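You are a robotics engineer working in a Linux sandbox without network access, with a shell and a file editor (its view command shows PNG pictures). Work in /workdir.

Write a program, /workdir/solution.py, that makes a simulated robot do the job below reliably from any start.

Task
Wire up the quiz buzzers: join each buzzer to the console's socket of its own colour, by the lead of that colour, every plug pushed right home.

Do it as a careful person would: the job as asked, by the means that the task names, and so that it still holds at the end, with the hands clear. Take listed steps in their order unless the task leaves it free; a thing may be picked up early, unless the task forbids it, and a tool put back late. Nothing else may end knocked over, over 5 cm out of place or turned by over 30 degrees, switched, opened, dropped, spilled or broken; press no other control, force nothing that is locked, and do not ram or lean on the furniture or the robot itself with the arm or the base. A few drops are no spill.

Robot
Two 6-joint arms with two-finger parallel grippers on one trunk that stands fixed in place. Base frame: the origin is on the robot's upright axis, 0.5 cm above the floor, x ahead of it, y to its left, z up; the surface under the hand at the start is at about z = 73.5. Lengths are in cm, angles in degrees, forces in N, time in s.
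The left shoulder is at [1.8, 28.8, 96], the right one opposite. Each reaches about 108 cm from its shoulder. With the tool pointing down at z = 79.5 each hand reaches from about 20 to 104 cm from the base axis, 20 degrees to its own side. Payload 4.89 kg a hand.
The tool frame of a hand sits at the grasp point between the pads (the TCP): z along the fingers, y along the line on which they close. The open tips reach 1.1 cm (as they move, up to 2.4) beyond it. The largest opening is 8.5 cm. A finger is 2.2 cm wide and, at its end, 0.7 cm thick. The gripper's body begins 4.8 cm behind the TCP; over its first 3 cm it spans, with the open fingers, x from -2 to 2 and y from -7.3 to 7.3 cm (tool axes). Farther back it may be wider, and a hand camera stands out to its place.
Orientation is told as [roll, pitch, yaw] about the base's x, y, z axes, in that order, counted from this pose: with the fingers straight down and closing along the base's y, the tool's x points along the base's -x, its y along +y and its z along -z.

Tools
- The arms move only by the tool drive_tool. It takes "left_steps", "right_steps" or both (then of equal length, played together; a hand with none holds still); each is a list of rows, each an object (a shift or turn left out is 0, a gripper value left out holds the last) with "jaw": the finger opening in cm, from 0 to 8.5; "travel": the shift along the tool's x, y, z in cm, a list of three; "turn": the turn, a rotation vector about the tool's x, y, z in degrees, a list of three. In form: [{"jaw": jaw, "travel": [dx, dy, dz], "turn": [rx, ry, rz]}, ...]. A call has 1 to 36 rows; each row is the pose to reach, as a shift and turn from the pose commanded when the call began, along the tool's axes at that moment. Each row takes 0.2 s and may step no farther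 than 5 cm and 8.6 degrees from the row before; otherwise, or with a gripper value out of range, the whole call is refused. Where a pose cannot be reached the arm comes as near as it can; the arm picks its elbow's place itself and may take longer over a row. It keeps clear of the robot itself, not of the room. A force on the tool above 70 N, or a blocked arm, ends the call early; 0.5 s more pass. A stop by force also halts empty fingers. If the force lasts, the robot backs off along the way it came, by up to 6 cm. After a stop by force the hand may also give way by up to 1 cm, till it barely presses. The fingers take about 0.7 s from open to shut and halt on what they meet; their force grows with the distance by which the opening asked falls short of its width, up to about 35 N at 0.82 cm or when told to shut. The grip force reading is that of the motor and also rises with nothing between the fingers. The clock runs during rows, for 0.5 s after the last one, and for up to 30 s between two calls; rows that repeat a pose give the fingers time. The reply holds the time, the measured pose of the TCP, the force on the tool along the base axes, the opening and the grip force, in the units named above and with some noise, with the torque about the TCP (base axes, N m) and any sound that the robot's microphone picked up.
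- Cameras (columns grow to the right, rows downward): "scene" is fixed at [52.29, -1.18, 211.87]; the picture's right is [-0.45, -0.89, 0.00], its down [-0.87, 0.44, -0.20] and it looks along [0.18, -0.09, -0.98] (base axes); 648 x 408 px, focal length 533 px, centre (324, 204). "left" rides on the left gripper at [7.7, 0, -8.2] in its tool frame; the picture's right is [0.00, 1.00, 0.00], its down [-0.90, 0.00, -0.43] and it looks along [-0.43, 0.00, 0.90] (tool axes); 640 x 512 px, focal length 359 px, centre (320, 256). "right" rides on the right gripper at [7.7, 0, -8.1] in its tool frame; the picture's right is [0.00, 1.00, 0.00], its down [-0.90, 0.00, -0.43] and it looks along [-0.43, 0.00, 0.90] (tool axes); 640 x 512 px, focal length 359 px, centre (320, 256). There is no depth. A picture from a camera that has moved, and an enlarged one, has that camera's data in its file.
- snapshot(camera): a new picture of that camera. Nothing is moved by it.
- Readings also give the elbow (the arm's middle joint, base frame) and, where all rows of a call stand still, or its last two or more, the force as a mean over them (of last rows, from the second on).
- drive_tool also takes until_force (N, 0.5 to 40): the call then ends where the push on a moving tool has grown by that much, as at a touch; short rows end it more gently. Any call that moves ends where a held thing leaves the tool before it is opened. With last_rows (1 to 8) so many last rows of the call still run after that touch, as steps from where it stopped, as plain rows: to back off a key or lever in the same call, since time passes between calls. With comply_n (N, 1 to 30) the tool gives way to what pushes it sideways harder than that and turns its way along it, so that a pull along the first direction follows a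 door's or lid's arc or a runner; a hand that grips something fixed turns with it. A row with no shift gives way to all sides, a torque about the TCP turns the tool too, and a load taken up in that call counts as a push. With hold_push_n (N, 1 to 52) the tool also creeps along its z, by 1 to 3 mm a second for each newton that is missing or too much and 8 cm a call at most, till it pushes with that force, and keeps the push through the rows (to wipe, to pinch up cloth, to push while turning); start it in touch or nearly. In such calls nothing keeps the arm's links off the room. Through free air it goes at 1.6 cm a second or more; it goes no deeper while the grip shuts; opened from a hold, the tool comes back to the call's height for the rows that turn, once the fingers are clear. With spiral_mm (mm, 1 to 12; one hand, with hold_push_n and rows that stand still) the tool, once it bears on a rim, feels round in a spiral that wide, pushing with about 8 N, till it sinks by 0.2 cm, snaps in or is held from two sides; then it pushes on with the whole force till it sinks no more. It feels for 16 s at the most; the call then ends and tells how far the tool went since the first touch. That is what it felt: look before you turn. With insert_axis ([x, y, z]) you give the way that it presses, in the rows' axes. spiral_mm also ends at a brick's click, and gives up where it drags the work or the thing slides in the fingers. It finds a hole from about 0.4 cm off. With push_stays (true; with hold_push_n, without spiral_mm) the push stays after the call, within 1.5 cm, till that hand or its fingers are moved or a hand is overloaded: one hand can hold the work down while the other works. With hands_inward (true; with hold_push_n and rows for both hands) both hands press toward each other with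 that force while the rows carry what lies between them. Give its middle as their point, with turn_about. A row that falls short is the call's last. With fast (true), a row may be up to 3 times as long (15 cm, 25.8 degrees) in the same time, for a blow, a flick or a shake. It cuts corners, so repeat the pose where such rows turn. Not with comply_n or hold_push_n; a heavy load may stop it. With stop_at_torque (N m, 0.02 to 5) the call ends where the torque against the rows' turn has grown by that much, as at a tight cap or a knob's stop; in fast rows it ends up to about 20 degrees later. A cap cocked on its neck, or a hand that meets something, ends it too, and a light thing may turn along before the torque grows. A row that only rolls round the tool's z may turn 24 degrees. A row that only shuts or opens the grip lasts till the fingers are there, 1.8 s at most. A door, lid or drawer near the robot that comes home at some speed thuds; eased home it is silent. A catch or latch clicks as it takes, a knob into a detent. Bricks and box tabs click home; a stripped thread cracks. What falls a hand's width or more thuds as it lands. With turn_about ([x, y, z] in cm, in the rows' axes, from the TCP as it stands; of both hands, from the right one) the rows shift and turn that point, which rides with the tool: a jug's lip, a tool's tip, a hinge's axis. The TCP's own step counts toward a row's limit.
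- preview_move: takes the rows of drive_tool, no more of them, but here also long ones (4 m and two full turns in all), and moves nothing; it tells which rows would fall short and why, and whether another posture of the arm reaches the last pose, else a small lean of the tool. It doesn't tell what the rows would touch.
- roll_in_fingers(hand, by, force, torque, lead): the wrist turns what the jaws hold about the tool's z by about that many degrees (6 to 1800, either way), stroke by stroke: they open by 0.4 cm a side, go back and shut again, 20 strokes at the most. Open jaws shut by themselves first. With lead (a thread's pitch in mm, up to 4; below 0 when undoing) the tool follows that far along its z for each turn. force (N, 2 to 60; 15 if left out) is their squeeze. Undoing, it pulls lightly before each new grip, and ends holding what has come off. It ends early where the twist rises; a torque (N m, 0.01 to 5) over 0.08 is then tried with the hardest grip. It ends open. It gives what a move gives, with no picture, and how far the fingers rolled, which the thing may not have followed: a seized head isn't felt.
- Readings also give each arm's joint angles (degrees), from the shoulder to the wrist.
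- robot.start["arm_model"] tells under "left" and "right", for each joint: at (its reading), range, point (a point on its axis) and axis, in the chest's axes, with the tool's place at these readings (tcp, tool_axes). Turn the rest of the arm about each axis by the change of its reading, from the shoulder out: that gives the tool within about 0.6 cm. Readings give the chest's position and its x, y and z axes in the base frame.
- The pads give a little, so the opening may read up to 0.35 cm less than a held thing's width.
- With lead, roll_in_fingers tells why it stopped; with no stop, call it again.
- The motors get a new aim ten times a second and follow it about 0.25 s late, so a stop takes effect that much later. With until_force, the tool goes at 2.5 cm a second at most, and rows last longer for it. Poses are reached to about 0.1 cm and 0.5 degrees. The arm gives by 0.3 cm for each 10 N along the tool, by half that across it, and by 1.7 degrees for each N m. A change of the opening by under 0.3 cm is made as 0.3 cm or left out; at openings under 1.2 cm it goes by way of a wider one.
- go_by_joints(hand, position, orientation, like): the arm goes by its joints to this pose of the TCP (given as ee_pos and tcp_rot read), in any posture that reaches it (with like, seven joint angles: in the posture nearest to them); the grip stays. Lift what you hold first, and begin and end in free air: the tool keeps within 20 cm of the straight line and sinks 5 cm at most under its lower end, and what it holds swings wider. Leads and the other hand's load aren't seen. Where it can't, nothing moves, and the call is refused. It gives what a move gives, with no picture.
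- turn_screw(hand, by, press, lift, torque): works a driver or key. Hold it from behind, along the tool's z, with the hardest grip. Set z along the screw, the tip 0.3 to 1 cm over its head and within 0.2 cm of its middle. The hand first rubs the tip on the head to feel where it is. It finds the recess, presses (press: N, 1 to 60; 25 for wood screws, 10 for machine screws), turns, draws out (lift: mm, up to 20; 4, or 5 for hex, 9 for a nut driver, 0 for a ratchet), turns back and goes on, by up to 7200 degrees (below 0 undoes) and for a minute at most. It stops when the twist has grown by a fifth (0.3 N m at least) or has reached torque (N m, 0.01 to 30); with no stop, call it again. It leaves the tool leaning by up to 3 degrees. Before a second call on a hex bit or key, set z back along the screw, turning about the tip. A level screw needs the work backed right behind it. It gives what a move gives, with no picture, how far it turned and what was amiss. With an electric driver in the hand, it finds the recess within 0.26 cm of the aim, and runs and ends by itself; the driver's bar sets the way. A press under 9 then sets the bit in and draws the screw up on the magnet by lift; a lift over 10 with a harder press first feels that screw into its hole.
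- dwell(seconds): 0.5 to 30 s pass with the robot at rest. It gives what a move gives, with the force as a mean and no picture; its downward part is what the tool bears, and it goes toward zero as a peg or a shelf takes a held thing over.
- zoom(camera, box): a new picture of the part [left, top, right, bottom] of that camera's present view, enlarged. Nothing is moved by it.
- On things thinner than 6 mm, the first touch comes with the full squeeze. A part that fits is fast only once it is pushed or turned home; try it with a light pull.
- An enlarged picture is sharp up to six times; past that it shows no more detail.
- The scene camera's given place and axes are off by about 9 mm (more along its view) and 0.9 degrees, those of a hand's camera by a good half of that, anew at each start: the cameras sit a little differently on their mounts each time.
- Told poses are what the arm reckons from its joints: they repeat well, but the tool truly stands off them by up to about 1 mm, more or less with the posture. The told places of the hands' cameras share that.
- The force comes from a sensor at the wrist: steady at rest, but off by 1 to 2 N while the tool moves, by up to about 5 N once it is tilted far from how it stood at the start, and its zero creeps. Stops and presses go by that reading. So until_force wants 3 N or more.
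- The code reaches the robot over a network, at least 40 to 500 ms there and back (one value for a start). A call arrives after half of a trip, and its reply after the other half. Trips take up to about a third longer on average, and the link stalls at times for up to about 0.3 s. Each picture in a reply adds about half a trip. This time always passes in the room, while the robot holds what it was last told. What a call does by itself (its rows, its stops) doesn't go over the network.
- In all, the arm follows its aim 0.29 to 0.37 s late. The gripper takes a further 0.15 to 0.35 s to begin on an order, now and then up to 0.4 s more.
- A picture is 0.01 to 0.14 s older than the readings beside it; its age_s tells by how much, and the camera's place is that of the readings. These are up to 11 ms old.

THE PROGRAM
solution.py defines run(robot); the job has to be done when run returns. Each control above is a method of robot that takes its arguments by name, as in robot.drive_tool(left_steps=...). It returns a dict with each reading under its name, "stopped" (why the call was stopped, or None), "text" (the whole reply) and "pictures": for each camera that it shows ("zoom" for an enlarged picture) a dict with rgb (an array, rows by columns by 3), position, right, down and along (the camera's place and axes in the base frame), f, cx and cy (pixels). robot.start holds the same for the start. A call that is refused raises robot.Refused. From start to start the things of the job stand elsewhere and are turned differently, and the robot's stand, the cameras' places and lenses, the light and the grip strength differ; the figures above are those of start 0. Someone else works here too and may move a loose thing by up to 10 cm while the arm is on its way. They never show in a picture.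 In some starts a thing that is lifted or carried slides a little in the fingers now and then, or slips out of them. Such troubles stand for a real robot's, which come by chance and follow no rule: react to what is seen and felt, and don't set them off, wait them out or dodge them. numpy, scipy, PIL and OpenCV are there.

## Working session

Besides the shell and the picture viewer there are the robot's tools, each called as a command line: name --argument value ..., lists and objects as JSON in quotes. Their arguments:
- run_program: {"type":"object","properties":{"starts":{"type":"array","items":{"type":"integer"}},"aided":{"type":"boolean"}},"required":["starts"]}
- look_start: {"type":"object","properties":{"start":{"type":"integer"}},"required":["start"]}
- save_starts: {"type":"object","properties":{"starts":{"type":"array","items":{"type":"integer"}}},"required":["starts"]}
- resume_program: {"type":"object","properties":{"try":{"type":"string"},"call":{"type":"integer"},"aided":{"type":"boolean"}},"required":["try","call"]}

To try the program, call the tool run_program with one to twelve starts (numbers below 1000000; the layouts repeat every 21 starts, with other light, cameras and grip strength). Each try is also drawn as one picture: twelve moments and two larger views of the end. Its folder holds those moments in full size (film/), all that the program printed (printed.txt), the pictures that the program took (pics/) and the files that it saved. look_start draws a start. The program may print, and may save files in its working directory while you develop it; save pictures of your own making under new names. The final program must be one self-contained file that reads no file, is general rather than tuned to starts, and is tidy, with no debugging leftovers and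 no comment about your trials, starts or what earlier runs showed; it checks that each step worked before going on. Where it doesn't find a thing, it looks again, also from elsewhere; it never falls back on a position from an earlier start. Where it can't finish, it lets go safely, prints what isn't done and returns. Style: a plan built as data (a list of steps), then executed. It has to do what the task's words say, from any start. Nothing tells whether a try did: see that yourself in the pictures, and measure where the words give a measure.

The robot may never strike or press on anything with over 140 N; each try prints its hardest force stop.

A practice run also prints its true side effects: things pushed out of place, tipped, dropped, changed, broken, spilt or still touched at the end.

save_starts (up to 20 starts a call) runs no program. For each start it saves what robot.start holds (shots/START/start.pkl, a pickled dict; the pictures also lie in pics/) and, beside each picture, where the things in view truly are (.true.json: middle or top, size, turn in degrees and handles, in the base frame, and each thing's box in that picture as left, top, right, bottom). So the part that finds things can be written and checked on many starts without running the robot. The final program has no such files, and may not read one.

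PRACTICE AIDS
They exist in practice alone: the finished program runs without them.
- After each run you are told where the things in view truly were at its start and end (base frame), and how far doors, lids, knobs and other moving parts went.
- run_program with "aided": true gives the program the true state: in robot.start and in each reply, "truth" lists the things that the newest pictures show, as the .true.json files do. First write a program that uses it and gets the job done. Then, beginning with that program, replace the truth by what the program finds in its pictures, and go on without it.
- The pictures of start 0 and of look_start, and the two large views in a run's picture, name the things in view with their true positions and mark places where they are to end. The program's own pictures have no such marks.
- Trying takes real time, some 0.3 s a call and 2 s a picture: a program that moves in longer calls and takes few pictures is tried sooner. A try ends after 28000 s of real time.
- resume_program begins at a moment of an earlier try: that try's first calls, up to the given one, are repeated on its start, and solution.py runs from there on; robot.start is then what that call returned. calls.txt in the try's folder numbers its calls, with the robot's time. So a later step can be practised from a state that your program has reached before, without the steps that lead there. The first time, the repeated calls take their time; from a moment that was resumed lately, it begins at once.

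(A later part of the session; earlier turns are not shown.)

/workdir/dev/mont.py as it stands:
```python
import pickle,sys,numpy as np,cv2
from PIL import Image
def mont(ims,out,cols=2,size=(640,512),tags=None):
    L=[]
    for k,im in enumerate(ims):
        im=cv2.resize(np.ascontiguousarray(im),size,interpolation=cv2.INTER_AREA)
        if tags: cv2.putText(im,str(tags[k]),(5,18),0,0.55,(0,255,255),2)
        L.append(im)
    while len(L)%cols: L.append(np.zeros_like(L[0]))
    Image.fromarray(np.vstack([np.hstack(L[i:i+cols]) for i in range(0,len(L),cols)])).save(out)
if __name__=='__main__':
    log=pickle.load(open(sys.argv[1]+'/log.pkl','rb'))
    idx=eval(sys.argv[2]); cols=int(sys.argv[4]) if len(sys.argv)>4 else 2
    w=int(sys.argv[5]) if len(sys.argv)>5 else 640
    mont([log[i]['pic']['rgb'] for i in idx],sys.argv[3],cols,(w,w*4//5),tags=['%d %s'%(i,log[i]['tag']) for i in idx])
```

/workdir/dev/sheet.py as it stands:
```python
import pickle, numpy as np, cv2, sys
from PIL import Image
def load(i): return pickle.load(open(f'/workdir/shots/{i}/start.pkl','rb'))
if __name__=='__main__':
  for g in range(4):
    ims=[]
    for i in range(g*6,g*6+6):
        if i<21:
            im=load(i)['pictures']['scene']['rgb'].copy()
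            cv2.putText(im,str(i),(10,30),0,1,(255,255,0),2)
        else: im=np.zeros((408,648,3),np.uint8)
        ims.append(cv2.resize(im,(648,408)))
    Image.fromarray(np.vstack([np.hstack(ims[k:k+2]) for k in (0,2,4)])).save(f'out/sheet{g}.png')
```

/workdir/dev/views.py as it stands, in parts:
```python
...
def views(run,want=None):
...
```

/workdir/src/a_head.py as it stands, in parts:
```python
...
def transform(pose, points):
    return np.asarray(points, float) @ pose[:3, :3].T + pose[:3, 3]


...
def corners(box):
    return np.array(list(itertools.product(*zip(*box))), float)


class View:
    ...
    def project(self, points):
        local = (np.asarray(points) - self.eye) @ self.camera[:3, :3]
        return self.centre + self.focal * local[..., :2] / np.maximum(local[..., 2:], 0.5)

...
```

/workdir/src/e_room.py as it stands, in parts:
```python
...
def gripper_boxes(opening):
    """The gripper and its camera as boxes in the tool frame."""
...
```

```bash
cd /workdir && cat src/d_plugs.py src/e_room.py src/f_survey.py dev/e4.py dev/wrap.py dev/views.py
```

```text
# ---------------------------------------------------------------- finding the plugs

TABLE, BLACK, METAL, HIDDEN = range(len(COLOURS), len(COLOURS) + 4)
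Plug = namedtuple("Plug", "colour pose score")


def outline_mask(view, shapes):
    """Where these convex shapes, each given by its corners, lie in the picture."""
    mask = np.zeros(view.rgb.shape[:2], np.uint8)
    for points in shapes:
        pixels = np.clip(view.project(points), -20000, 20000).round().astype(np.int32)
        cv2.fillConvexPoly(mask, cv2.convexHull(pixels), 1)
    return mask > 0


def label_pixels(view, hidden):
    """For each pixel: the number of a lead's colour, or TABLE, BLACK, METAL or HIDDEN."""
    image = cv2.GaussianBlur(view.smooth, (0, 0), 0.6)
    hue, saturation, value = hue_saturation_value(image)
    tint = np.log((image[..., ::2] + 8) / (image[..., 1:2] + 8))
    wood = ~hidden & (hue < 70) & (saturation > 0.28)
    if wood.mean() < 0.05:
        wood = ~hidden
    plain = wood & (np.abs(tint - np.median(tint[wood], axis=0)) < (0.12, 0.25)).all(axis=2)
    sums = cv2.resize(np.dstack([image, np.ones_like(value)]) * plain[..., None], None,
                      fx=0.125, fy=0.125, interpolation=cv2.INTER_AREA)
    sums = cv2.GaussianBlur(sums, (0, 0), 2.5) + 0.002 * sums.mean(axis=(0, 1)) + 1e-9
    table = cv2.resize(sums[..., :3] / sums[..., 3:], value.shape[::-1])

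    ratio = (image + 2) / (table + 2)
    redder, bluer = np.moveaxis(tint - np.log((table[..., ::2] + 8) / (table[..., 1:2] + 8)), 2, 0)
    yellower = np.log((np.maximum(image[..., 1] - image[..., 2], 0) + 15)
                      / (np.maximum(table[..., 1] - table[..., 2], 0) + 15))
    tests = {"red": (redder > 0.36) & (saturation > 0.6),
             "yellow": (yellower - np.clip(bluer, -0.3, 0) - np.clip(redder, -0.1, 0) > 0.42)
             & (saturation > 0.6),
             "green": (saturation > 0.33) & (value > 0.1),
             "blue": (saturation > 0.38) & (value > 0.14),
             "purple": (saturation > 0.33) & (value > 0.14) & (bluer > 0.3),
             "white": (saturation < 0.42) & (ratio[..., 1] > 1.25) & (ratio[..., 2] > 1.45)}
    labels = np.full(value.shape, TABLE, np.uint8)
    labels[(redder < -0.13) | (bluer > 0.35)] = METAL
    labels[(labels == METAL) & (ratio[..., 0] < 0.45)] = BLACK
    for colour, test in tests.items():
        low, high = HUES.get(colour, (-360, 360))
        labels[test & (hue >= low) & (hue < high)] = COLOURS.index(colour)
    labels[hidden] = HIDDEN
    return labels


def plug_points(states, eye, marks):
    """Points of plugs with these states (x, y, z, pitch, yaw), as seen from the eye.

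    Each mark is a distance along the plug, across it, and from its axis toward the eye.
    """
    pitch, yaw = np.radians(states[:, 3]), np.radians(states[:, 4])
    along = np.stack([np.cos(pitch) * np.cos(yaw), np.cos(pitch) * np.sin(yaw), -np.sin(pitch)], 1)
    across = unit(np.cross(eye - states[:, :3], along))
    return states[:, None, :3] + marks @ np.stack([along, across, np.cross(along, across)], 1)


def state_of(pose):
    return np.r_[pose[:3, 3], -np.degrees(np.arcsin(pose[2, 0])), heading(pose[:3, 0])]


def pose_of(state):
    return frame(state[:3], pitch=state[3], yaw=state[4])


def surface(alongs, acrosses, radius=0.0):
    return np.array([(s, t, np.sqrt(max(radius ** 2 - t ** 2, 0))) for s in alongs for t in acrosses])


# For each part of a plug: its marks, and what its own colour, another lead's colour, TABLE,
# BLACK, METAL and HIDDEN count for there.
PLUG_PARTS = (
    (surface(np.linspace(-1.4, 1.4, 8), (-0.52, -0.2, 0.2, 0.52), BARREL_RADIUS),
     (0.55, 0.2, -0.2, -0.2, -0.1, 0.2)),
    (surface(np.linspace(-1.4, 1.4, 6), (-0.95, 0.95)), (-0.3, 0, 0, 0, 0, -0.05)),
    (surface((-2.4, -2.1, -1.8), (-0.17, 0, 0.17), 0.33), (-0.1, 0.08, -0.1, 0.25, 0.1, 0.08)),
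    (surface(np.linspace(2.1, 4.1, 6), (-0.14, 0.14), PIN_RADIUS), (-0.2, 0.05, -0.1, 0.1, 0.1, 0.04)),
    (surface(np.linspace(-3.8, -2.9, 4), (0,), CORD_RADIUS), (0.1, 0.03, -0.05, -0.05, -0.05, 0.03)),
)


def likeness(view, labels, colour, states):
    """How much the picture looks like a plug of this colour in each state; 1 at best."""
    total = 0
    for marks, (own, other, *rest) in PLUG_PARTS:
        worth = np.array([own if name == colour else other for name in COLOURS] + rest)
        seen = view.sample(labels, plug_points(states, view.eye, marks), HIDDEN)
        total = total + worth[seen].mean(axis=1)
    return total


def plug_outline():
    """Marks on a plug's outline, and the way out of the plug at each."""
    marks = []
    for side in (-1, 1):
        radii = ([(s, 0.69) for s in np.linspace(-1.4, 1.4, 9)]
                 + [(s, 0.28 + 0.14 * (s - SLEEVE_END)) for s in np.linspace(-2.5, -1.7, 6)]
                 + [(s, PIN_RADIUS) for s in np.linspace(2.7, 4.0, 5)])
        marks += [((s, side * radius, 0), (0, side, 0)) for s, radius in radii]
    for angle in np.radians(np.linspace(-60, 60, 9)):
        across, up = np.sin(angle), np.cos(angle)
        for s, radius in ((SLEEVE_END, CORD_RADIUS), (-BARREL_HALF, 0.42), (1.55, 0.66), (4.3, 0.24)):
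            marks.append(((s, radius * across, radius * up), (up, 0.7 * across, 0)))
    return np.array(marks).transpose(1, 0, 2)


OUTLINE, OUTWARD = plug_outline()


def sharpness(view, states, gap):
    """How well the plug's outline in each state lies on edges of the picture; 1 at best."""
    inside, outside = (
        np.sqrt(view.sample(view.smooth, plug_points(states, view.eye, OUTLINE + side * gap * OUTWARD)))
        for side in (-1, 1))
    step = np.linalg.norm(inside - outside, axis=2)
    return (step / (step + 2.0)).mean(axis=1)


def climb(score, state, spread, rounds=6, count=200):
    """The best state near this one, by a random search that narrows round by round."""
    random = np.random.default_rng(0)
    shape = np.diag(np.square(spread, dtype=float))
    for _ in range(rounds):
        states = random.multivariate_normal(state, shape, count)
        states[0] = state
        scores = score(states)
        best = states[np.argsort(-scores)[:count // 10]]
        state, shape = best[0], 0.1 * shape + np.cov(best.T)
    return state, scores.max()


def find_plugs(view, labels, colour):
    """The plugs of this colour that lie on the table in this view, the clearest first."""
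    depth = cv2.distanceTransform((labels == COLOURS.index(colour)).astype(np.uint8), cv2.DIST_L2, 3)
    rows, columns = np.nonzero((depth > 2) & (depth >= cv2.dilate(depth, np.ones((3, 3))) - 0.5))
    places = view.on_plane(np.stack([columns, rows], axis=1), BARREL_RADIUS)
    radii = depth[rows, columns] / view.scale(places)
    places = places[(radii > 0.38) & (radii < 1.6)]
    places = places[np.unique(np.round(places / 0.3), axis=0, return_index=True)[1]][:600]
    if not len(places):
        return []
    states = np.array([(*place, 0, yaw) for place in places for yaw in range(-180, 180, 8)])
    scores = likeness(view, labels, colour, states)
    plugs = []
    for _ in range(6):
        if scores.max() < 0.4:
            break
        seed = states[scores.argmax()]
        scores[np.linalg.norm((transform(inverse(pose_of(seed)), states[:, :3])) / (2, 1, 1), axis=1) < 1] = 0
        state, score = climb(lambda s: likeness(view, labels, colour, s), seed, (0.15, 0.15, 0, 0, 4), 3)
        state, _ = climb(lambda s: sharpness(view, s, 0.1) + 0.5 * likeness(view, labels, colour, s),
                         state, (0.08, 0.08, 0, 0, 2), 4)
        if score > 0.55 and all(np.linalg.norm(plug.pose[:3, 3] - state[:3]) > 1 for plug in plugs):
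            plugs.append(Plug(colour, pose_of(state), score))
    return sorted(plugs, key=lambda plug: -plug.score)


# ---------------------------------------------------------------- keeping clear

def gripper_boxes(opening):
    """The gripper and its camera as boxes in the tool frame."""
    half = opening / 2
    tip = 1.1 + np.sqrt(5.75 ** 2 - (half - 0.57) ** 2) - 4.4
    boxes = [((-3.8, -3.8, -16), (3.8, 3.8, -6.3)), ((3, -2.3, -12), (10.5, 2.3, -7.2))]
    # Half the depth, the inner and the outer side, and from and to how far behind the tip.
    parts = ((FINGER_HALF_WIDTH, half, half + FINGER_THICKNESS, 0, 3.8),
             (FINGER_HALF_WIDTH, half, half + 1.45, 1.5, 3.8),
             (1.4, half + 0.1, half + 2.3, 3.5, 5.5),
             (2.0, half + 0.1, half + 3.1, 4.3, 6.0),
             (2.0, half + 0.1, max(5.2, half + 3.1), 5.8, 7.5),
             (2.0, 0.0, max(6.4, half + 3.1), 7.5, 11.0))
    for (depth, inner, outer, low, high), side in itertools.product(parts, (-1, 1)):
        near, far = sorted((side * inner, side * outer))
        boxes.append(((-depth, near, tip - high), (depth, far, tip - low)))
    return boxes


def gripper_points(opening):
    """Points all over the undersides of the gripper's boxes."""
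    points = []
    for low, high in gripper_boxes(opening):
        xs, ys = (np.linspace(low[i], high[i], int((high[i] - low[i]) / 0.7) + 2) for i in (0, 1))
        points += itertools.product(xs, ys, high[2:])
    return np.array(points)


def fixed_boxes(sockets):
    """The console, and each buzzer with its dome and its bracket."""
    boxes = [((0, -15, 0), (10, 15, 8.2))]
    for (kind, _), (x, y, _) in sockets.items():
        if kind == "buzzer":
            boxes += [((x, y - 3, 0), (x + 6, y + 3, 5)),
                      ((x + 0.5, y - 2.5, 5), (x + 5.5, y + 2.5, 6.4)),
                      ((x + 1.3, y - 1.7, 6), (x + 4.7, y + 1.7, 7.6)),
                      ((x + 6, y - 2.6, 0), (x + 8.2, y + 2.6, 0.5))]
    return boxes


def seated_box(socket):
    return socket + (SLEEVE_END - BARREL_HALF, -0.75, -0.75), socket + (0, 0.75, 0.75)


def clearance(points, boxes):
    """The least distance from the points to the boxes; below zero inside one."""
    low, high = np.array(boxes, float).transpose(1, 0, 2)
    outside = np.maximum(low - points[:, None], points[:, None] - high)
    return (np.linalg.norm(np.maximum(outside, 0), axis=2) + np.minimum(outside.max(axis=2), 0)).min()


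def grip_pose(thing, along, tilt, roll=0.0, below=0.6):
    """The tool pose that takes a round thing lying along x, the tips so far below its axis."""
    lean = np.radians(tilt)
    depth = FINGER_TIP + (FINGER_HALF_WIDTH * abs(np.sin(lean)) - below) / np.cos(lean)
    return (thing @ frame((along, 0, 0), roll=roll) @ frame(pitch=-tilt) @ FINGERS_DOWN
            @ frame((0, 0, -depth)))


# ---------------------------------------------------------------- the bench

class Bench:
    """The two hands and what is known of the things before them."""

    def __init__(self, robot):
        self.robot = robot
        self.hands = [Hand(robot, "left"), Hand(robot, "right")]
        self.ready = []         # hands whose camera is calibrated
        self.sockets = {}       # (kind, colour) -> middle of the hole
        self.filled = set()     # sockets that hold their plug

    def use(self, hand):
        for other in self.hands:
            if other is not hand:
                other.park()
        return hand

    def obstacles(self):
        return fixed_boxes(self.sockets) + [seated_box(self.sockets[name]) for name in self.filled]

    def labels(self, view):
        fingers = [transform(view.tool, corners(box)) for box in gripper_boxes(view.opening)[2:]]
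        hidden = outline_mask(view, fingers + [corners(box) for box in self.obstacles()])
        return label_pixels(view, cv2.dilate(hidden.astype(np.uint8), np.ones((5, 5))) > 0)

    def view_from(self, hand, *viewpoint, **angles):
        self.use(hand).move(hand.viewpoint(*viewpoint, **angles), jaw=JAW_OPEN)
        return hand.look()

    def find_console(self):
        """Set the bench frame roughly; gives the console's colours from right to left."""
        for hand in self.hands:
            hand.bench = frame((0, 0, TABLE_ROUGHLY))
        views = [hand.place(View(self.robot.start["pictures"][hand.name])) for hand in self.hands]
        bearings = itertools.cycle((-10, 20, -40, 45, 5, -25))
        for attempt in range(10):
            row, order = console_row([mark for view in views for mark in socket_marks(view)])
            if row is None:
                bench = frame(yaw=next(bearings)) @ frame((85, 0, TABLE_ROUGHLY))
            else:
                bench = self.hands[0].bench @ row
            for hand in self.hands:
                hand.bench = bench
            if len(order) == len(COLOURS) and attempt > 0:
                return order
            hand = max(self.hands, key=lambda hand: hand.spare(FINGERS_DOWN))
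            views = [self.view_from(hand, (0, 0, SOCKET_HEIGHT), (29, 25, 33)[attempt % 3] if order else 42,
                                    yaw=(0, 15, 0, -15)[attempt % 4], tilt=20, above=6)]
        raise Failed("the console was not found")

    def survey(self):
        """Find all twelve sockets, and calibrate both hands' cameras on them."""
        order = self.find_console()
        for hand in sorted(self.hands, key=lambda hand: hand.parked):
            side, marks = hand.side, []
            # Where to look (x, y), from how far, and the view's yaw, tilt and aim.
            rounds = ((((0, 0), 25, -35, 12, 0), ((0, 0), 24, 20, 33, 24), ((-5, 18), 34, 0, 25, 16),
                       ((-8, 30), 27, 25, 22, 5), ((-8, 30), 26, -25, 20, 10)),
                      (((-8, 32), 25, 0, 28, 12), ((-8, 26), 30, -10, 30, 5), ((0, 4), 24, -15, 22, 8)),
                      (((-8, 42), 30, 0, 25, 10), ((-14, 32), 28, 12, 30, 5), ((-2, 32), 30, -12, 25, 15)))
            for looks in rounds:
                for (x, y), distance, yaw, tilt, above in looks:
                    marks += socket_marks(self.view_from(hand, (x, side * y, SOCKET_HEIGHT), distance,
                                                         yaw=side * yaw, tilt=tilt, above=above))
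                found = calibrate(hand, marks, order)
                buzzers = [name for name in found if name[0] == "buzzer" and side * found[name][1] > 0]
                if len(buzzers) >= 3 and len(found) >= 8:
                    break
            if len(found) >= 5:
                self.ready.append(hand)
                self.sockets.update({name: found[name] for name in found
                                     if name[0] == "console" or name in buzzers})
        if not self.ready:
            raise Failed("the sockets could not be measured")


def run(robot):
    b=Bench(robot);b.survey()
    for h in b.hands: note(h.name,h.fix[:3,3],turn_of(h.fix),h.bench[:3,3],heading(h.bench[:3,0]))
    note(b.sockets)
    L,R=b.hands
    # side views of the right gripper
    L.park();R.move(frame((-22,-6,14))@FINGERS_DOWN,jaw=2.2)
    for yaw in (0,90):
        R.move(frame((-22,-6,14),yaw=-yaw)@FINGERS_DOWN)
        L.move(L.viewpoint((-22,-6,17),36,yaw=-90,tilt=55,above=10));v=L.look([200,80,440,272]);_pk.dump((R.pose,R.opening),open('g%d.pkl'%yaw,'wb'))
    for h,name,sel,mode in ((L,('buzzer','green'),max,0),(L,('buzzer','red'),max,1),(R,('console','red'),max,2),(L,('buzzer','yellow'),max,3),(R,('console','yellow'),max,1),(R,('console','green'),max,1)):
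        c=name[1];y={'green':17,'red':12,'yellow':6}[c]
        v=b.view_from(h,(-11,y,0),25,above=22)
        P=find_plugs(v,b.labels(v),c);note(name,[(state_of(p.pose),round(p.score,2)) for p in P])
        p=sel(P,key=lambda p:p.pose[1,3]).pose
        g=grip_pose(p,-0.3,18);held=inverse(g)@p
        h.move(g@frame((0,0,-9)),g@frame((0,0,-4.5)),jaw=2.2);h.look()
        h.move(g,stride=0.5,until_force=4);h.grip(0);h.look([220,260,420,420])
        S=b.sockets[name];goal=frame(S-(PIN_TIP+1.2,0,0))@inverse(held)
        up=shifted(g,(0,0,6));way=[up]+([frame((-17.5,20,6.7))@inverse(held)] if name[0]=='buzzer' else [])+[shifted(goal,(0,0,3.5)),goal]
        h.move(*way,stride=1.5,until_force=10)
        v=h.look([220,260,420,420]);hole=hole_middle(v,c,S);tip=transform(v.tool@held,(PIN_TIP,0,0));note('hole',hole,'tip',tip)
        if hole is None: hole=S
        h.nudge(hole-tip-(0.3,0,0));note('tip',transform(h.pose@held,(PIN_TIP,0,0))-hole)
        ax=held[:3,0].tolist()
        if mode==0:
            for k in range(14):
                h.drive([{'travel':(held[:3,0]*.35).tolist()}]);note('tip',transform(h.pose@held,(PIN_TIP,0,0))-hole,h.reading('wrist_torque'))
                if h.force[0]<-45: break
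        elif mode==1:
            h.nudge((3.4,0,0),stride=0.25,until_force=6);note('tip',transform(h.pose@held,(PIN_TIP,0,0))-hole)
            h.drive([{}]*10,hold_push_n=40,insert_axis=ax,spiral_mm=3)
        elif mode==2:
            h.drive([{}]*10,hold_push_n=30,insert_axis=ax,spiral_mm=3)
        else:
            h.nudge((0,0.1,0.25))
            h.drive([{}]*10,hold_push_n=40,insert_axis=ax,spiral_mm=4)
        note('tip',transform(h.pose@held,(PIN_TIP,0,0))-hole,h.reading('wrist_torque'));h.look([220,260,420,420])
        h.grip(2.4);h.move(h.pose@frame((0,0,-7)));h.look();b.filled.add(name)
    b.view_from(L,(-11,20,0),34,above=10)


# ---- development wrapper
import pickle as _pk, time as _tm
np.set_printoptions(precision=2,suppress=True,linewidth=200)
class _Logged:
    def __init__(s,robot):
        s._r=robot;s.start=robot.start;s.Refused=robot.Refused;s.n=0;s.t0=_tm.time();s.t=0;s.truth=None
    def __getattr__(s,k):
        f=getattr(s._r,k)
        def call(**kw):
            r=f(**kw);s.n+=1;s.t=r.get('time_s',s.t)
            if r.get('pictures'): s.truth=r.get('truth')
            return r
        return call
def _extra(r): return [l for l in r['text'].split('\n') if not l.startswith(('left_','right_','left joints','right joints','chest','time','stopped in'))]
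def note(*a): print('[%d %.0f/%.0f]'%(_R.n,_R.t,_tm.time()-_R.t0),*a)
_look,_drive=Hand.look,Hand.drive
def _l(s,box=None):
    import sys
    v=_look(s,box);fr=sys._getframe(1);tag=fr.f_code.co_name+'<'+fr.f_back.f_code.co_name
    d={k:x for k,x in v.__dict__.items() if k not in('smooth','rgb')}
    d.update(png=cv2.imencode('.png',v.rgb)[1],hand=s.name,bench=s.bench,n=_R.n,tag=tag,truth=_R.truth,sockets=dict(_B[0].sockets),filled=set(_B[0].filled))
    with open('views.pkl','ab') as f: _pk.dump(d,f)
    note('   look',tag);return v
def _d(s,rows,**o):
    r=_drive(s,rows,**o);p=s.pose
    note('   ',s.name[0],len(rows),{k[:5]:v for k,v in o.items() if k!='insert_axis'} or '',p[:3,3],Rotation.from_matrix((p@FINGERS_DOWN)[:3,:3]).as_euler('xyz',degrees=True).round(1),'F',s.force.round(1),'w',s.opening,(r or '')[:170].replace('the force on the tool changed by as much as was asked; the commanded pose now lies on the row\'s line, as far along as the tool got','FORCE'),*_extra(s.reply))
    return r
Hand.look,Hand.drive=_l,_d
_B=[];_init=Bench.__init__
def _i(s,r): _B.append(s);_init(s,r)
Bench.__init__=_i
_run=run
def run(robot):
    global _R
    _R=_Logged(robot);_run(_R);note('end')
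import pickle,glob,sys
exec(''.join(open(f).read() for f in sorted(glob.glob('/workdir/src/*.py'))))
from mont import mont
np.set_printoptions(precision=2,suppress=True,linewidth=180)
PAL=np.array([(255,0,0),(255,255,0),(0,200,0),(0,80,255),(255,255,255),(200,0,200),(90,70,50),(0,0,0),(0,200,200),(60,60,90)],np.uint8)
def views(run,want=None):
    out={}
    with open(f'/workdir/runs/{run}/views.pkl','rb') as f:
        while True:
            try: d=pickle.load(f)
            except EOFError: break
            if want and not want(d): continue
            v=View.__new__(View);v.__dict__.update(d);v.rgb=cv2.imdecode(d['png'],1);v.smooth=cv2.GaussianBlur(v.rgb.astype(np.float32),(0,0),0.7);out[d['n']]=v
    return out
def bench_of(v):
    b=Bench.__new__(Bench);b.sockets=v.sockets;b.filled=v.filled;return b
if __name__=='__main__':
    ns=eval(sys.argv[2]);V=views(sys.argv[1],(lambda d:ns in d['tag']) if isinstance(ns,str) else (lambda d:d['n'] in ns))
    cols=int(sys.argv[3]) if len(sys.argv)>3 else 2;w=int(sys.argv[4]) if len(sys.argv)>4 else 640
    mont([v.rgb for v in V.values()],'/workdir/out/a.png',cols,(w,w*4//5),['%d %s'%(n,v.tag) for n,v in V.items()])
```

```bash
cd /workdir/dev && python3 views.py 008_start0 "[35,37,40,61,63,80,96,113]" 2 640
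```

```text
(no output)
```

View /workdir/out/a.png

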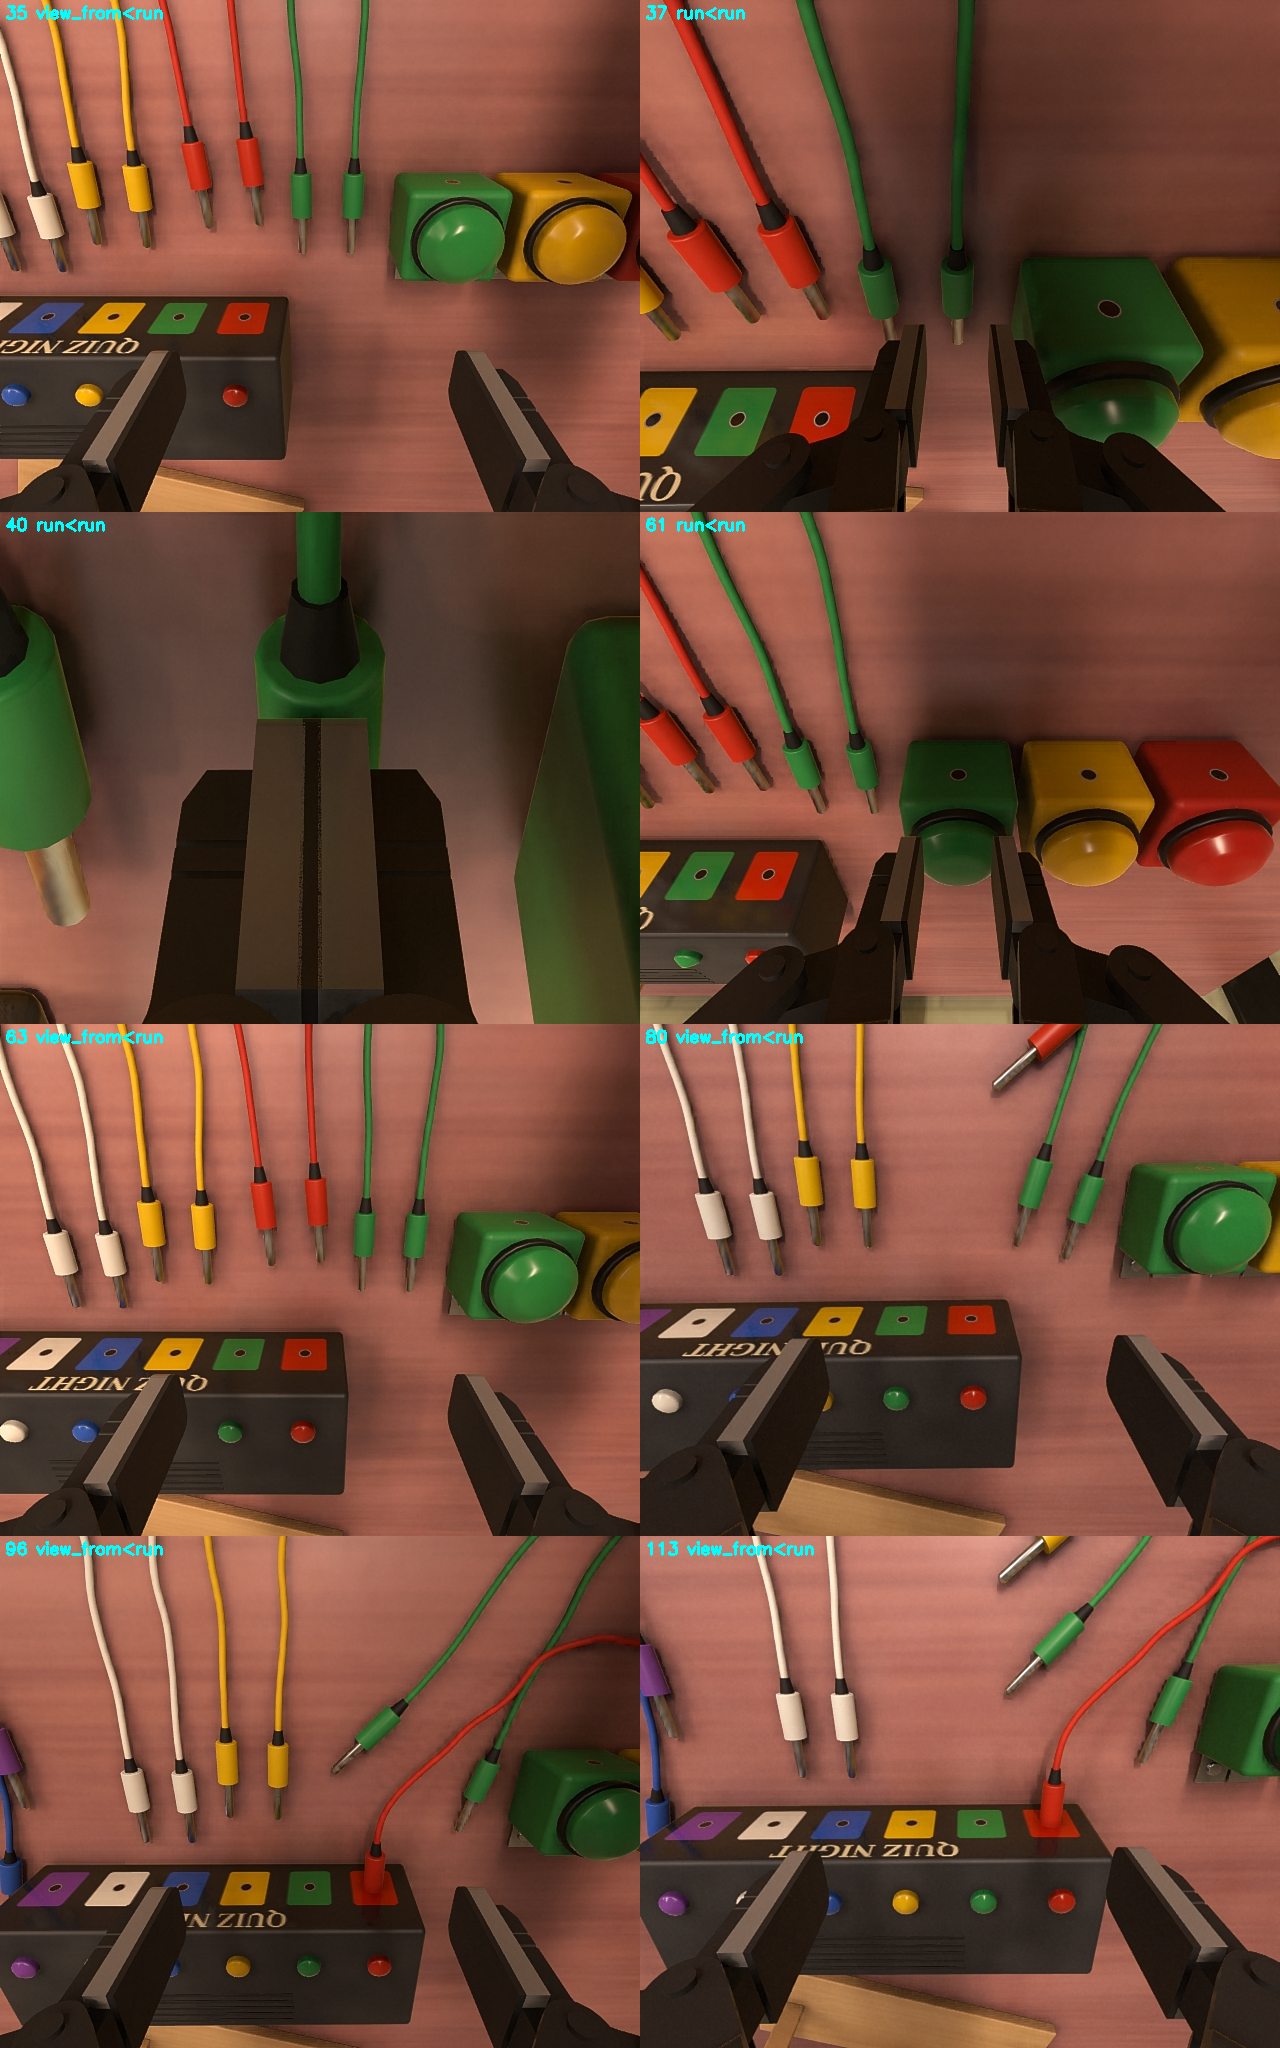

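```bash
cd /workdir/dev && cat > g1.py <<'EOF'
from views import *
V=views('008_start0',lambda d:d['n'] in (29,32))
ims=[]
for (n,v),y in zip(V.items(),(0,90)):
    P,o=pickle.load(open(f'/workdir/runs/008_start0/g{y}.pkl','rb'))
    im=np.clip((v.rgb/255.)**0.5*255,0,255).astype(np.uint8);im=cv2.resize(im,None,fx=2,fy=2,interpolation=cv2.INTER_CUBIC)
    for b in gripper_boxes(o):
        px=(v.project(transform(P,corners(b)))+.5)*2-.5
        cv2.polylines(im,[cv2.convexHull(px.round().astype(np.int32))],True,(0,255,0),1)
    ims.append(im)
mont(ims,'/workdir/out/a.png',1,(1280,1024),['a','b'])
EOF
python3 g1.py; cat mont.py; ls /workdir/runs/008_start0 /workdir/runs/008_start0/film; sed -n 36,42p /workdir/runs/008_start0/calls.txt | cut -c1-300
```

```text
import pickle,sys,numpy as np,cv2
from PIL import Image
def mont(ims,out,cols=2,size=(640,512),tags=None):
    L=[]
    for k,im in enumerate(ims):
        im=cv2.resize(np.ascontiguousarray(im),size,interpolation=cv2.INTER_AREA)
        if tags: cv2.putText(im,str(tags[k]),(5,18),0,0.55,(0,255,255),2)
        L.append(im)
    while len(L)%cols: L.append(np.zeros_like(L[0]))
    Image.fromarray(np.vstack([np.hstack(L[i:i+cols]) for i in range(0,len(L),cols)])).save(out)
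if __name__=='__main__':
    log=pickle.load(open(sys.argv[1]+'/log.pkl','rb'))
    idx=eval(sys.argv[2]); cols=int(sys.argv[4]) if len(sys.argv)>4 else 2
    w=int(sys.argv[5]) if len(sys.argv)>5 else 640
    mont([log[i]['pic']['rgb'] for i in idx],sys.argv[3],cols,(w,w*4//5),tags=['%d %s'%(i,log[i]['tag']) for i in idx])
/workdir/runs/008_start0:
calls.txt
film
film.png
g0.pkl
g90.pkl
pics
printed.txt
solution.py
views.pkl

/workdir/runs/008_start0/film:
00_0s.png
01_11s.png
02_28s.png
03_42s.png
04_60s.png
05_73s.png
06_91s.png
07_102s.png
08_147s.png
09_166s.png
10_210s.png
11_234s.png
36 62.8 s drive_tool
37 63.0 s snapshot
38 66.0 s drive_tool
39 67.9 s drive_tool
40 68.2 s zoom
41 69.7 s drive_tool
42 69.9 s zoom
```

View /workdir/out/a.png

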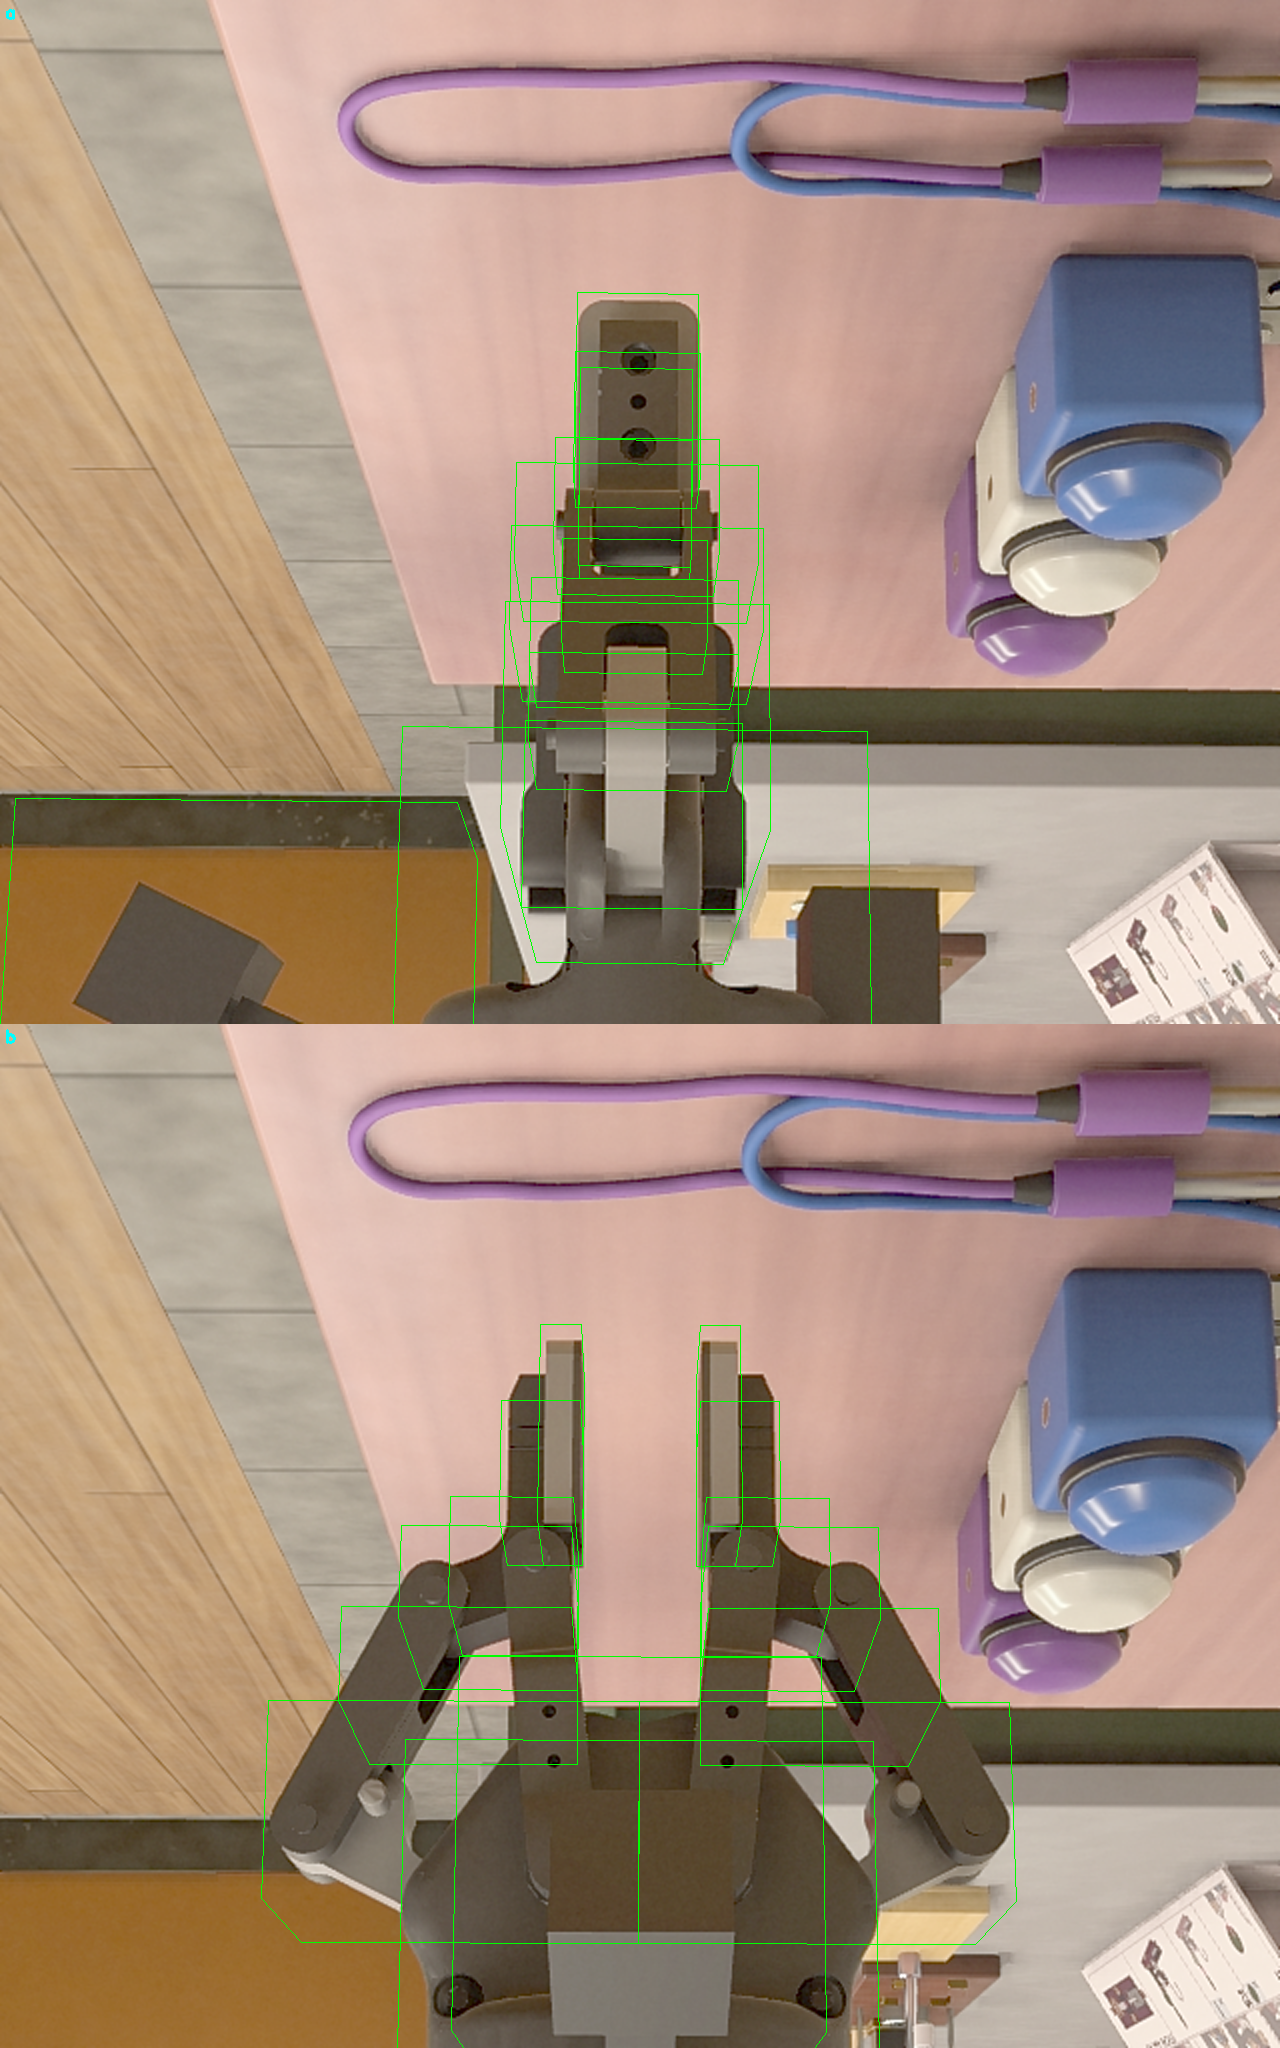

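```bash
cd /workdir/dev && python3 views.py 008_start0 "[68,70,74,77,85,87,90,93,101,103,107,110]" 4 480
```

```text
(no output)
```

View /workdir/out/a.png

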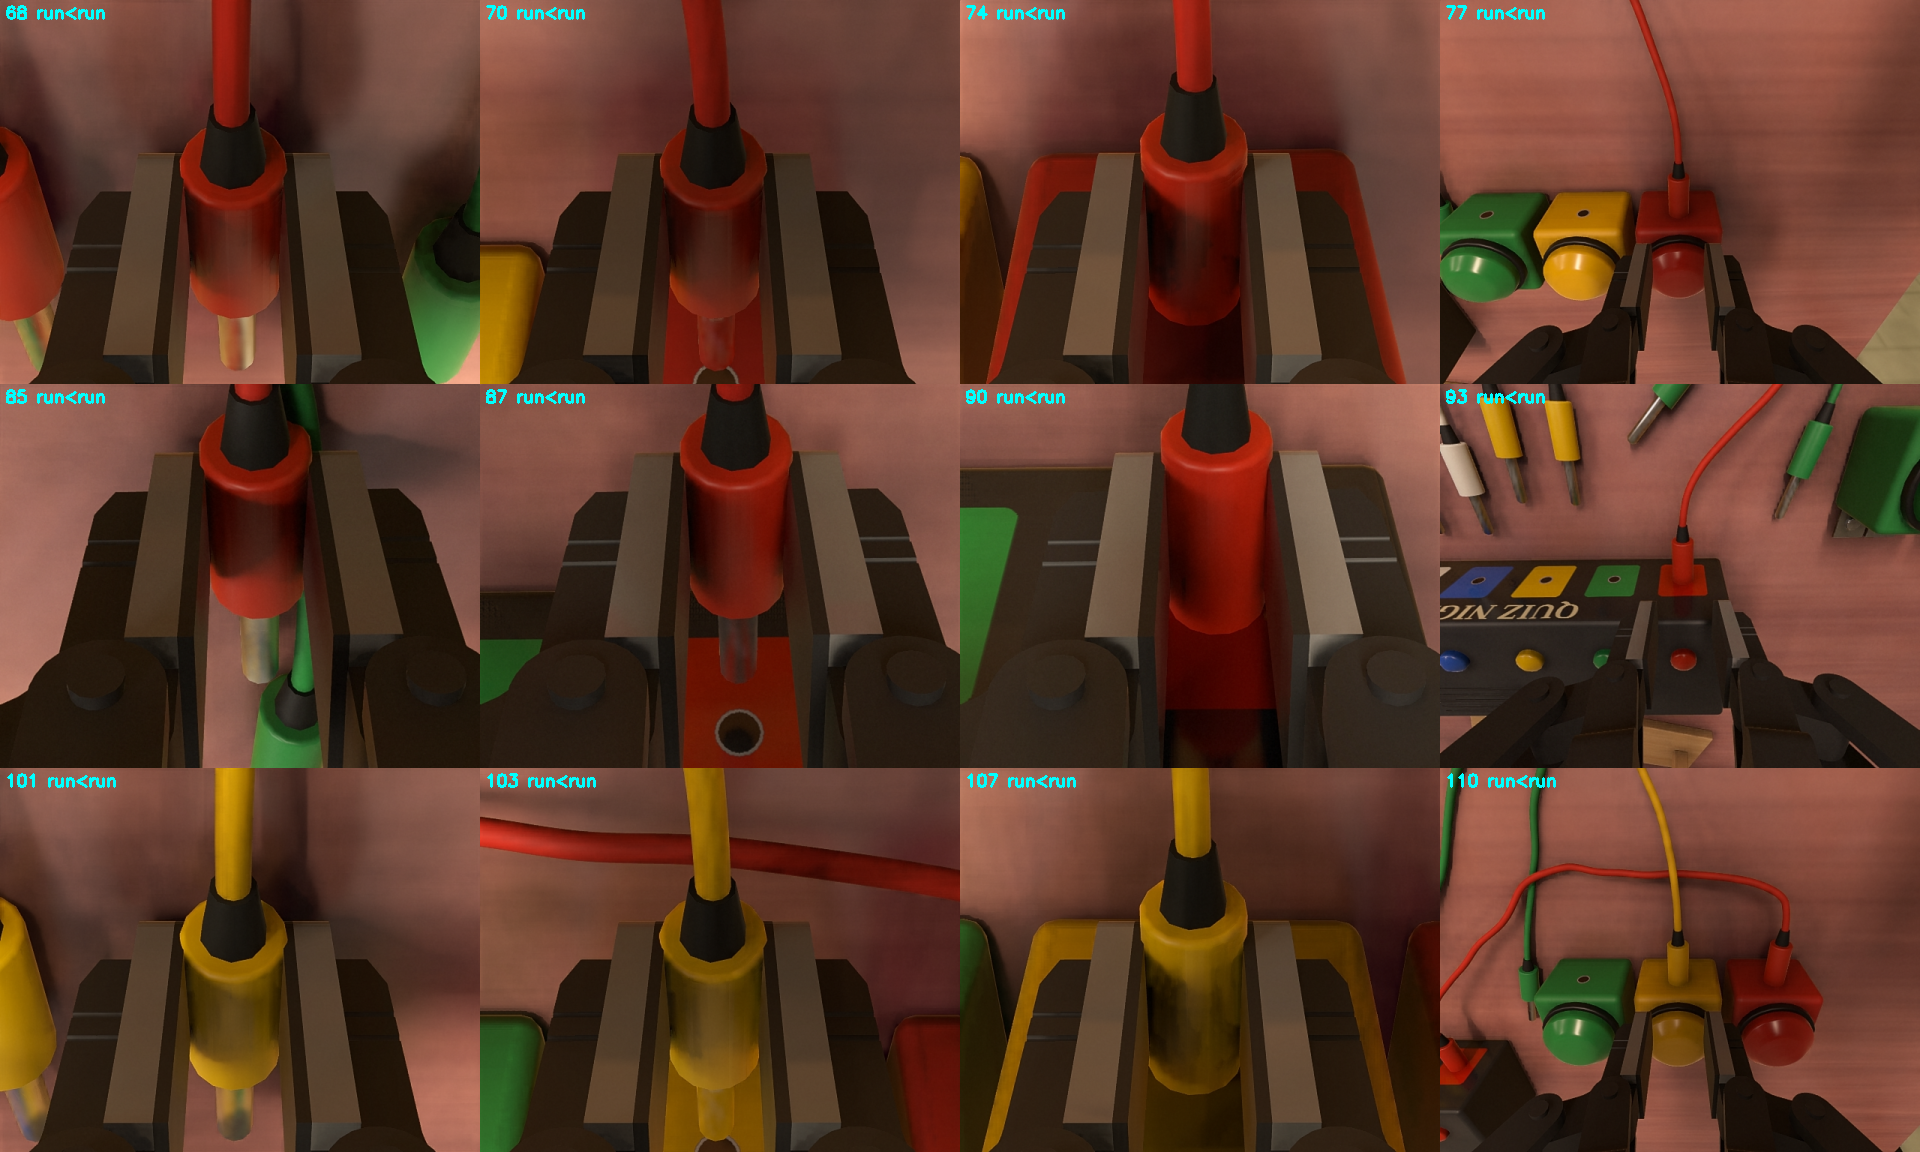

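```bash
cd /workdir/dev && ls ../out; cat truth.py geo.py sheet2.py; cat ../shots/0/pics/*scene.true.json | head -60
```

```text
a.png
b.png
h0.png
h1.png
sheet0.png
sheet1.png
sheet2.png
sheet3.png
import json,pickle,numpy as np
def truth(i):
    th={}
    for c in ['scene','right','left']:
        d=json.load(open(f'/workdir/shots/{i}/pics/000_{c}.true.json'))
        for t in d['things']:
            th[(t['name'],tuple(t.get('centre',t.get('top',[]))))]=t
    return list(th.values())
if __name__=='__main__':
  names=set()
  for i in range(21):
    s=pickle.load(open(f'shots/{i}/start.pkl','rb'))
    print(i,'L',s['left_ee_pos'],s['left_tcp_rot'],'R',s['right_ee_pos'],s['right_tcp_rot'],s['chest position'],s['pictures']['left']['f'],s['pictures']['right']['f'],s['pictures']['left']['rgb'].shape)
    T=truth(i)
    for t in T: names.add(t['name'])
    print('   ',' | '.join('%s %s %d'%(t['name'][:3],' '.join('%.1f'%v for v in t['centre']),t['yaw']) for t in T if 'plug' in t['name']))
  print(names)
import pickle,numpy as np
np.set_printoptions(precision=2,suppress=True,linewidth=150)
def ray(p,uv):
    d=np.array(p['along'])+np.array(p['right'])*(uv[0]-p['cx'])/p['f']+np.array(p['down'])*(uv[1]-p['cy'])/p['f']
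    return np.array(p['position']),d/np.linalg.norm(d)
def tri(obs):
    A=np.zeros((3,3));b=np.zeros(3)
    for p,uv in obs:
        o,d=ray(p,uv);M=np.eye(3)-np.outer(d,d);A+=M;b+=M@o
    return np.linalg.solve(A,b)
def onz(p,uv,z):
    o,d=ray(p,uv);return o+d*(z-o[2])/d[2]
def proj(p,X):
    d=np.asarray(X,float)-p['position']
    z=d@p['along']
    return np.stack([p['cx']+p['f']*(d@p['right'])/z,p['cy']+p['f']*(d@p['down'])/z],-1)
import pickle, numpy as np, cv2, sys
from PIL import Image
from sheet import load
ims=[]
for i in [1,2,3,5,13,20]:
    p=load(i)['pictures']
    im=np.hstack([p['right']['rgb'],p['left']['rgb']]).copy()
    cv2.putText(im,str(i),(10,30),0,1,(255,255,0),2); ims.append(im)
Image.fromarray(np.vstack(ims[:3])).save('/workdir/out/h0.png')
Image.fromarray(np.vstack(ims[3:])).save('/workdir/out/h1.png')
{"time_s": 0.0, "things": [{"name": "red lead", "centre": [69.7, -0.8, 73.8], "corners": [[78.8, -0.2, 74.2], [62.8, 1.7, 73.7], [62.1, -1.3, 73.7], [78.3, -3.8, 74.2]], "top_z": 74.2, "box": [283, 215, 318, 279]}, {"name": "red jack plug", "centre": [82.1, -0.7, 74.2], "size": [1.4, 1.4, 7.0], "yaw": -98.0, "tilt": 90, "foot_top_z": [73.5, 74.9], "box": [274, 195, 285, 220]}, {"name": "red jack plug", "centre": [81.6, -4.3, 74.2], "size": [1.4, 1.4, 7.0], "yaw": -98.0, "tilt": 90, "foot_top_z": [73.5, 74.9], "box": [287, 191, 298, 216]}, {"name": "yellow lead", "centre": [69.8, -7.4, 73.8], "corners": [[62.7, -4.2, 73.7], [62.1, -7.1, 73.7], [78.0, -11.5, 74.2], [78.9, -8.0, 74.2]], "top_z": 74.2, "box": [309, 203, 338, 268]}, {"name": "yellow jack plug", "centre": [82.1, -8.9, 74.2], "size": [1.4, 1.4, 7.0], "yaw": -105.0, "tilt": 90, "foot_top_z": [73.5, 74.9], "box": [303, 181, 311, 206]}, {"name": "yellow jack plug", "centre": [81.1, -12.3,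 74.2], "size": [1.4, 1.4, 7.0], "yaw": -105.0, "tilt": 90, "foot_top_z": [73.5, 74.9], "box": [316, 178, 324, 203]}, {"name": "green lead", "centre": [73.3, 6.3, 73.8], "corners": [[82.5, 6.2, 74.2], [66.0, 9.2, 73.7], [65.2, 6.7, 73.7], [81.7, 2.7, 74.2]], "top_z": 74.2, "box": [254, 215, 285, 282]}, {"name": "green jack plug", "centre": [85.7, 5.5, 74.2], "size": [1.4, 1.4, 7.0], "yaw": -102.0, "tilt": 90, "foot_top_z": [73.5, 74.9], "box": [248, 194, 257, 219]}, {"name": "green jack plug", "centre": [85.0, 2.0, 74.2], "size": [1.4, 1.4, 7.0], "yaw": -102.0, "tilt": 90, "foot_top_z": [73.5, 74.9], "box": [261, 191, 270, 216]}, {"name": "blue lead", "centre": [74.7, -30.0, 73.9], "corners": [[67.2, -26.5, 73.9], [66.6, -28.7, 74.1], [82.2, -34.6, 74.2], [83.9, -31.5, 74.2]], "top_z": 74.2, "box": [377, 149, 403, 213]}, {"name": "blue jack plug", "centre": [86.8, -33.1, 74.2], "size": [1.4, 1.4, 7.0], "yaw": -120.0, "tilt": 90, "foot_top_z": [73.5, 74.9], "box": [375, 125, 381, 149]}, {"name": "blue jack plug", "centre": [85.0, -36.2, 74.2], "size": [1.4, 1.4, 7.0], "yaw": -120.0, "tilt": 90, "foot_top_z": [73.5, 74.9], "box": [389, 125, 394, 150]}, {"name": "white lead", "centre": [70.3, -15.0, 73.8], "corners": [[63.5, -11.8, 73.7], [62.2, -14.6, 73.7], [78.6, -18.8, 74.2], [79.4, -15.3, 74.2]], "top_z": 74.2, "box": [332, 188, 363, 253]}, {"name": "white jack plug", "centre": [82.7, -16.1, 74.2], "size": [1.4, 1.4, 7.0], "yaw": -103.0, "tilt": 90, "foot_top_z": [73.5, 74.9], "box": [325, 167, 334, 191]}, {"name": "white jack plug", "centre": [81.8, -19.6, 74.2], "size": [1.4, 1.4, 7.0], "yaw": -103.0, "tilt": 90, "foot_top_z": [73.5, 74.9], "box": [338, 163, 348, 188]}, {"name": "purple lead", "centre": [64.7, -27.1, 73.8], "corners": [[73.8, -26.8, 74.2], [57.4, -24.6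, 73.7], [57.0, -27.5, 73.7], [73.2, -30.3, 74.2]], "top_z": 74.2, "box": [381, 185, 416, 249]}]}
```

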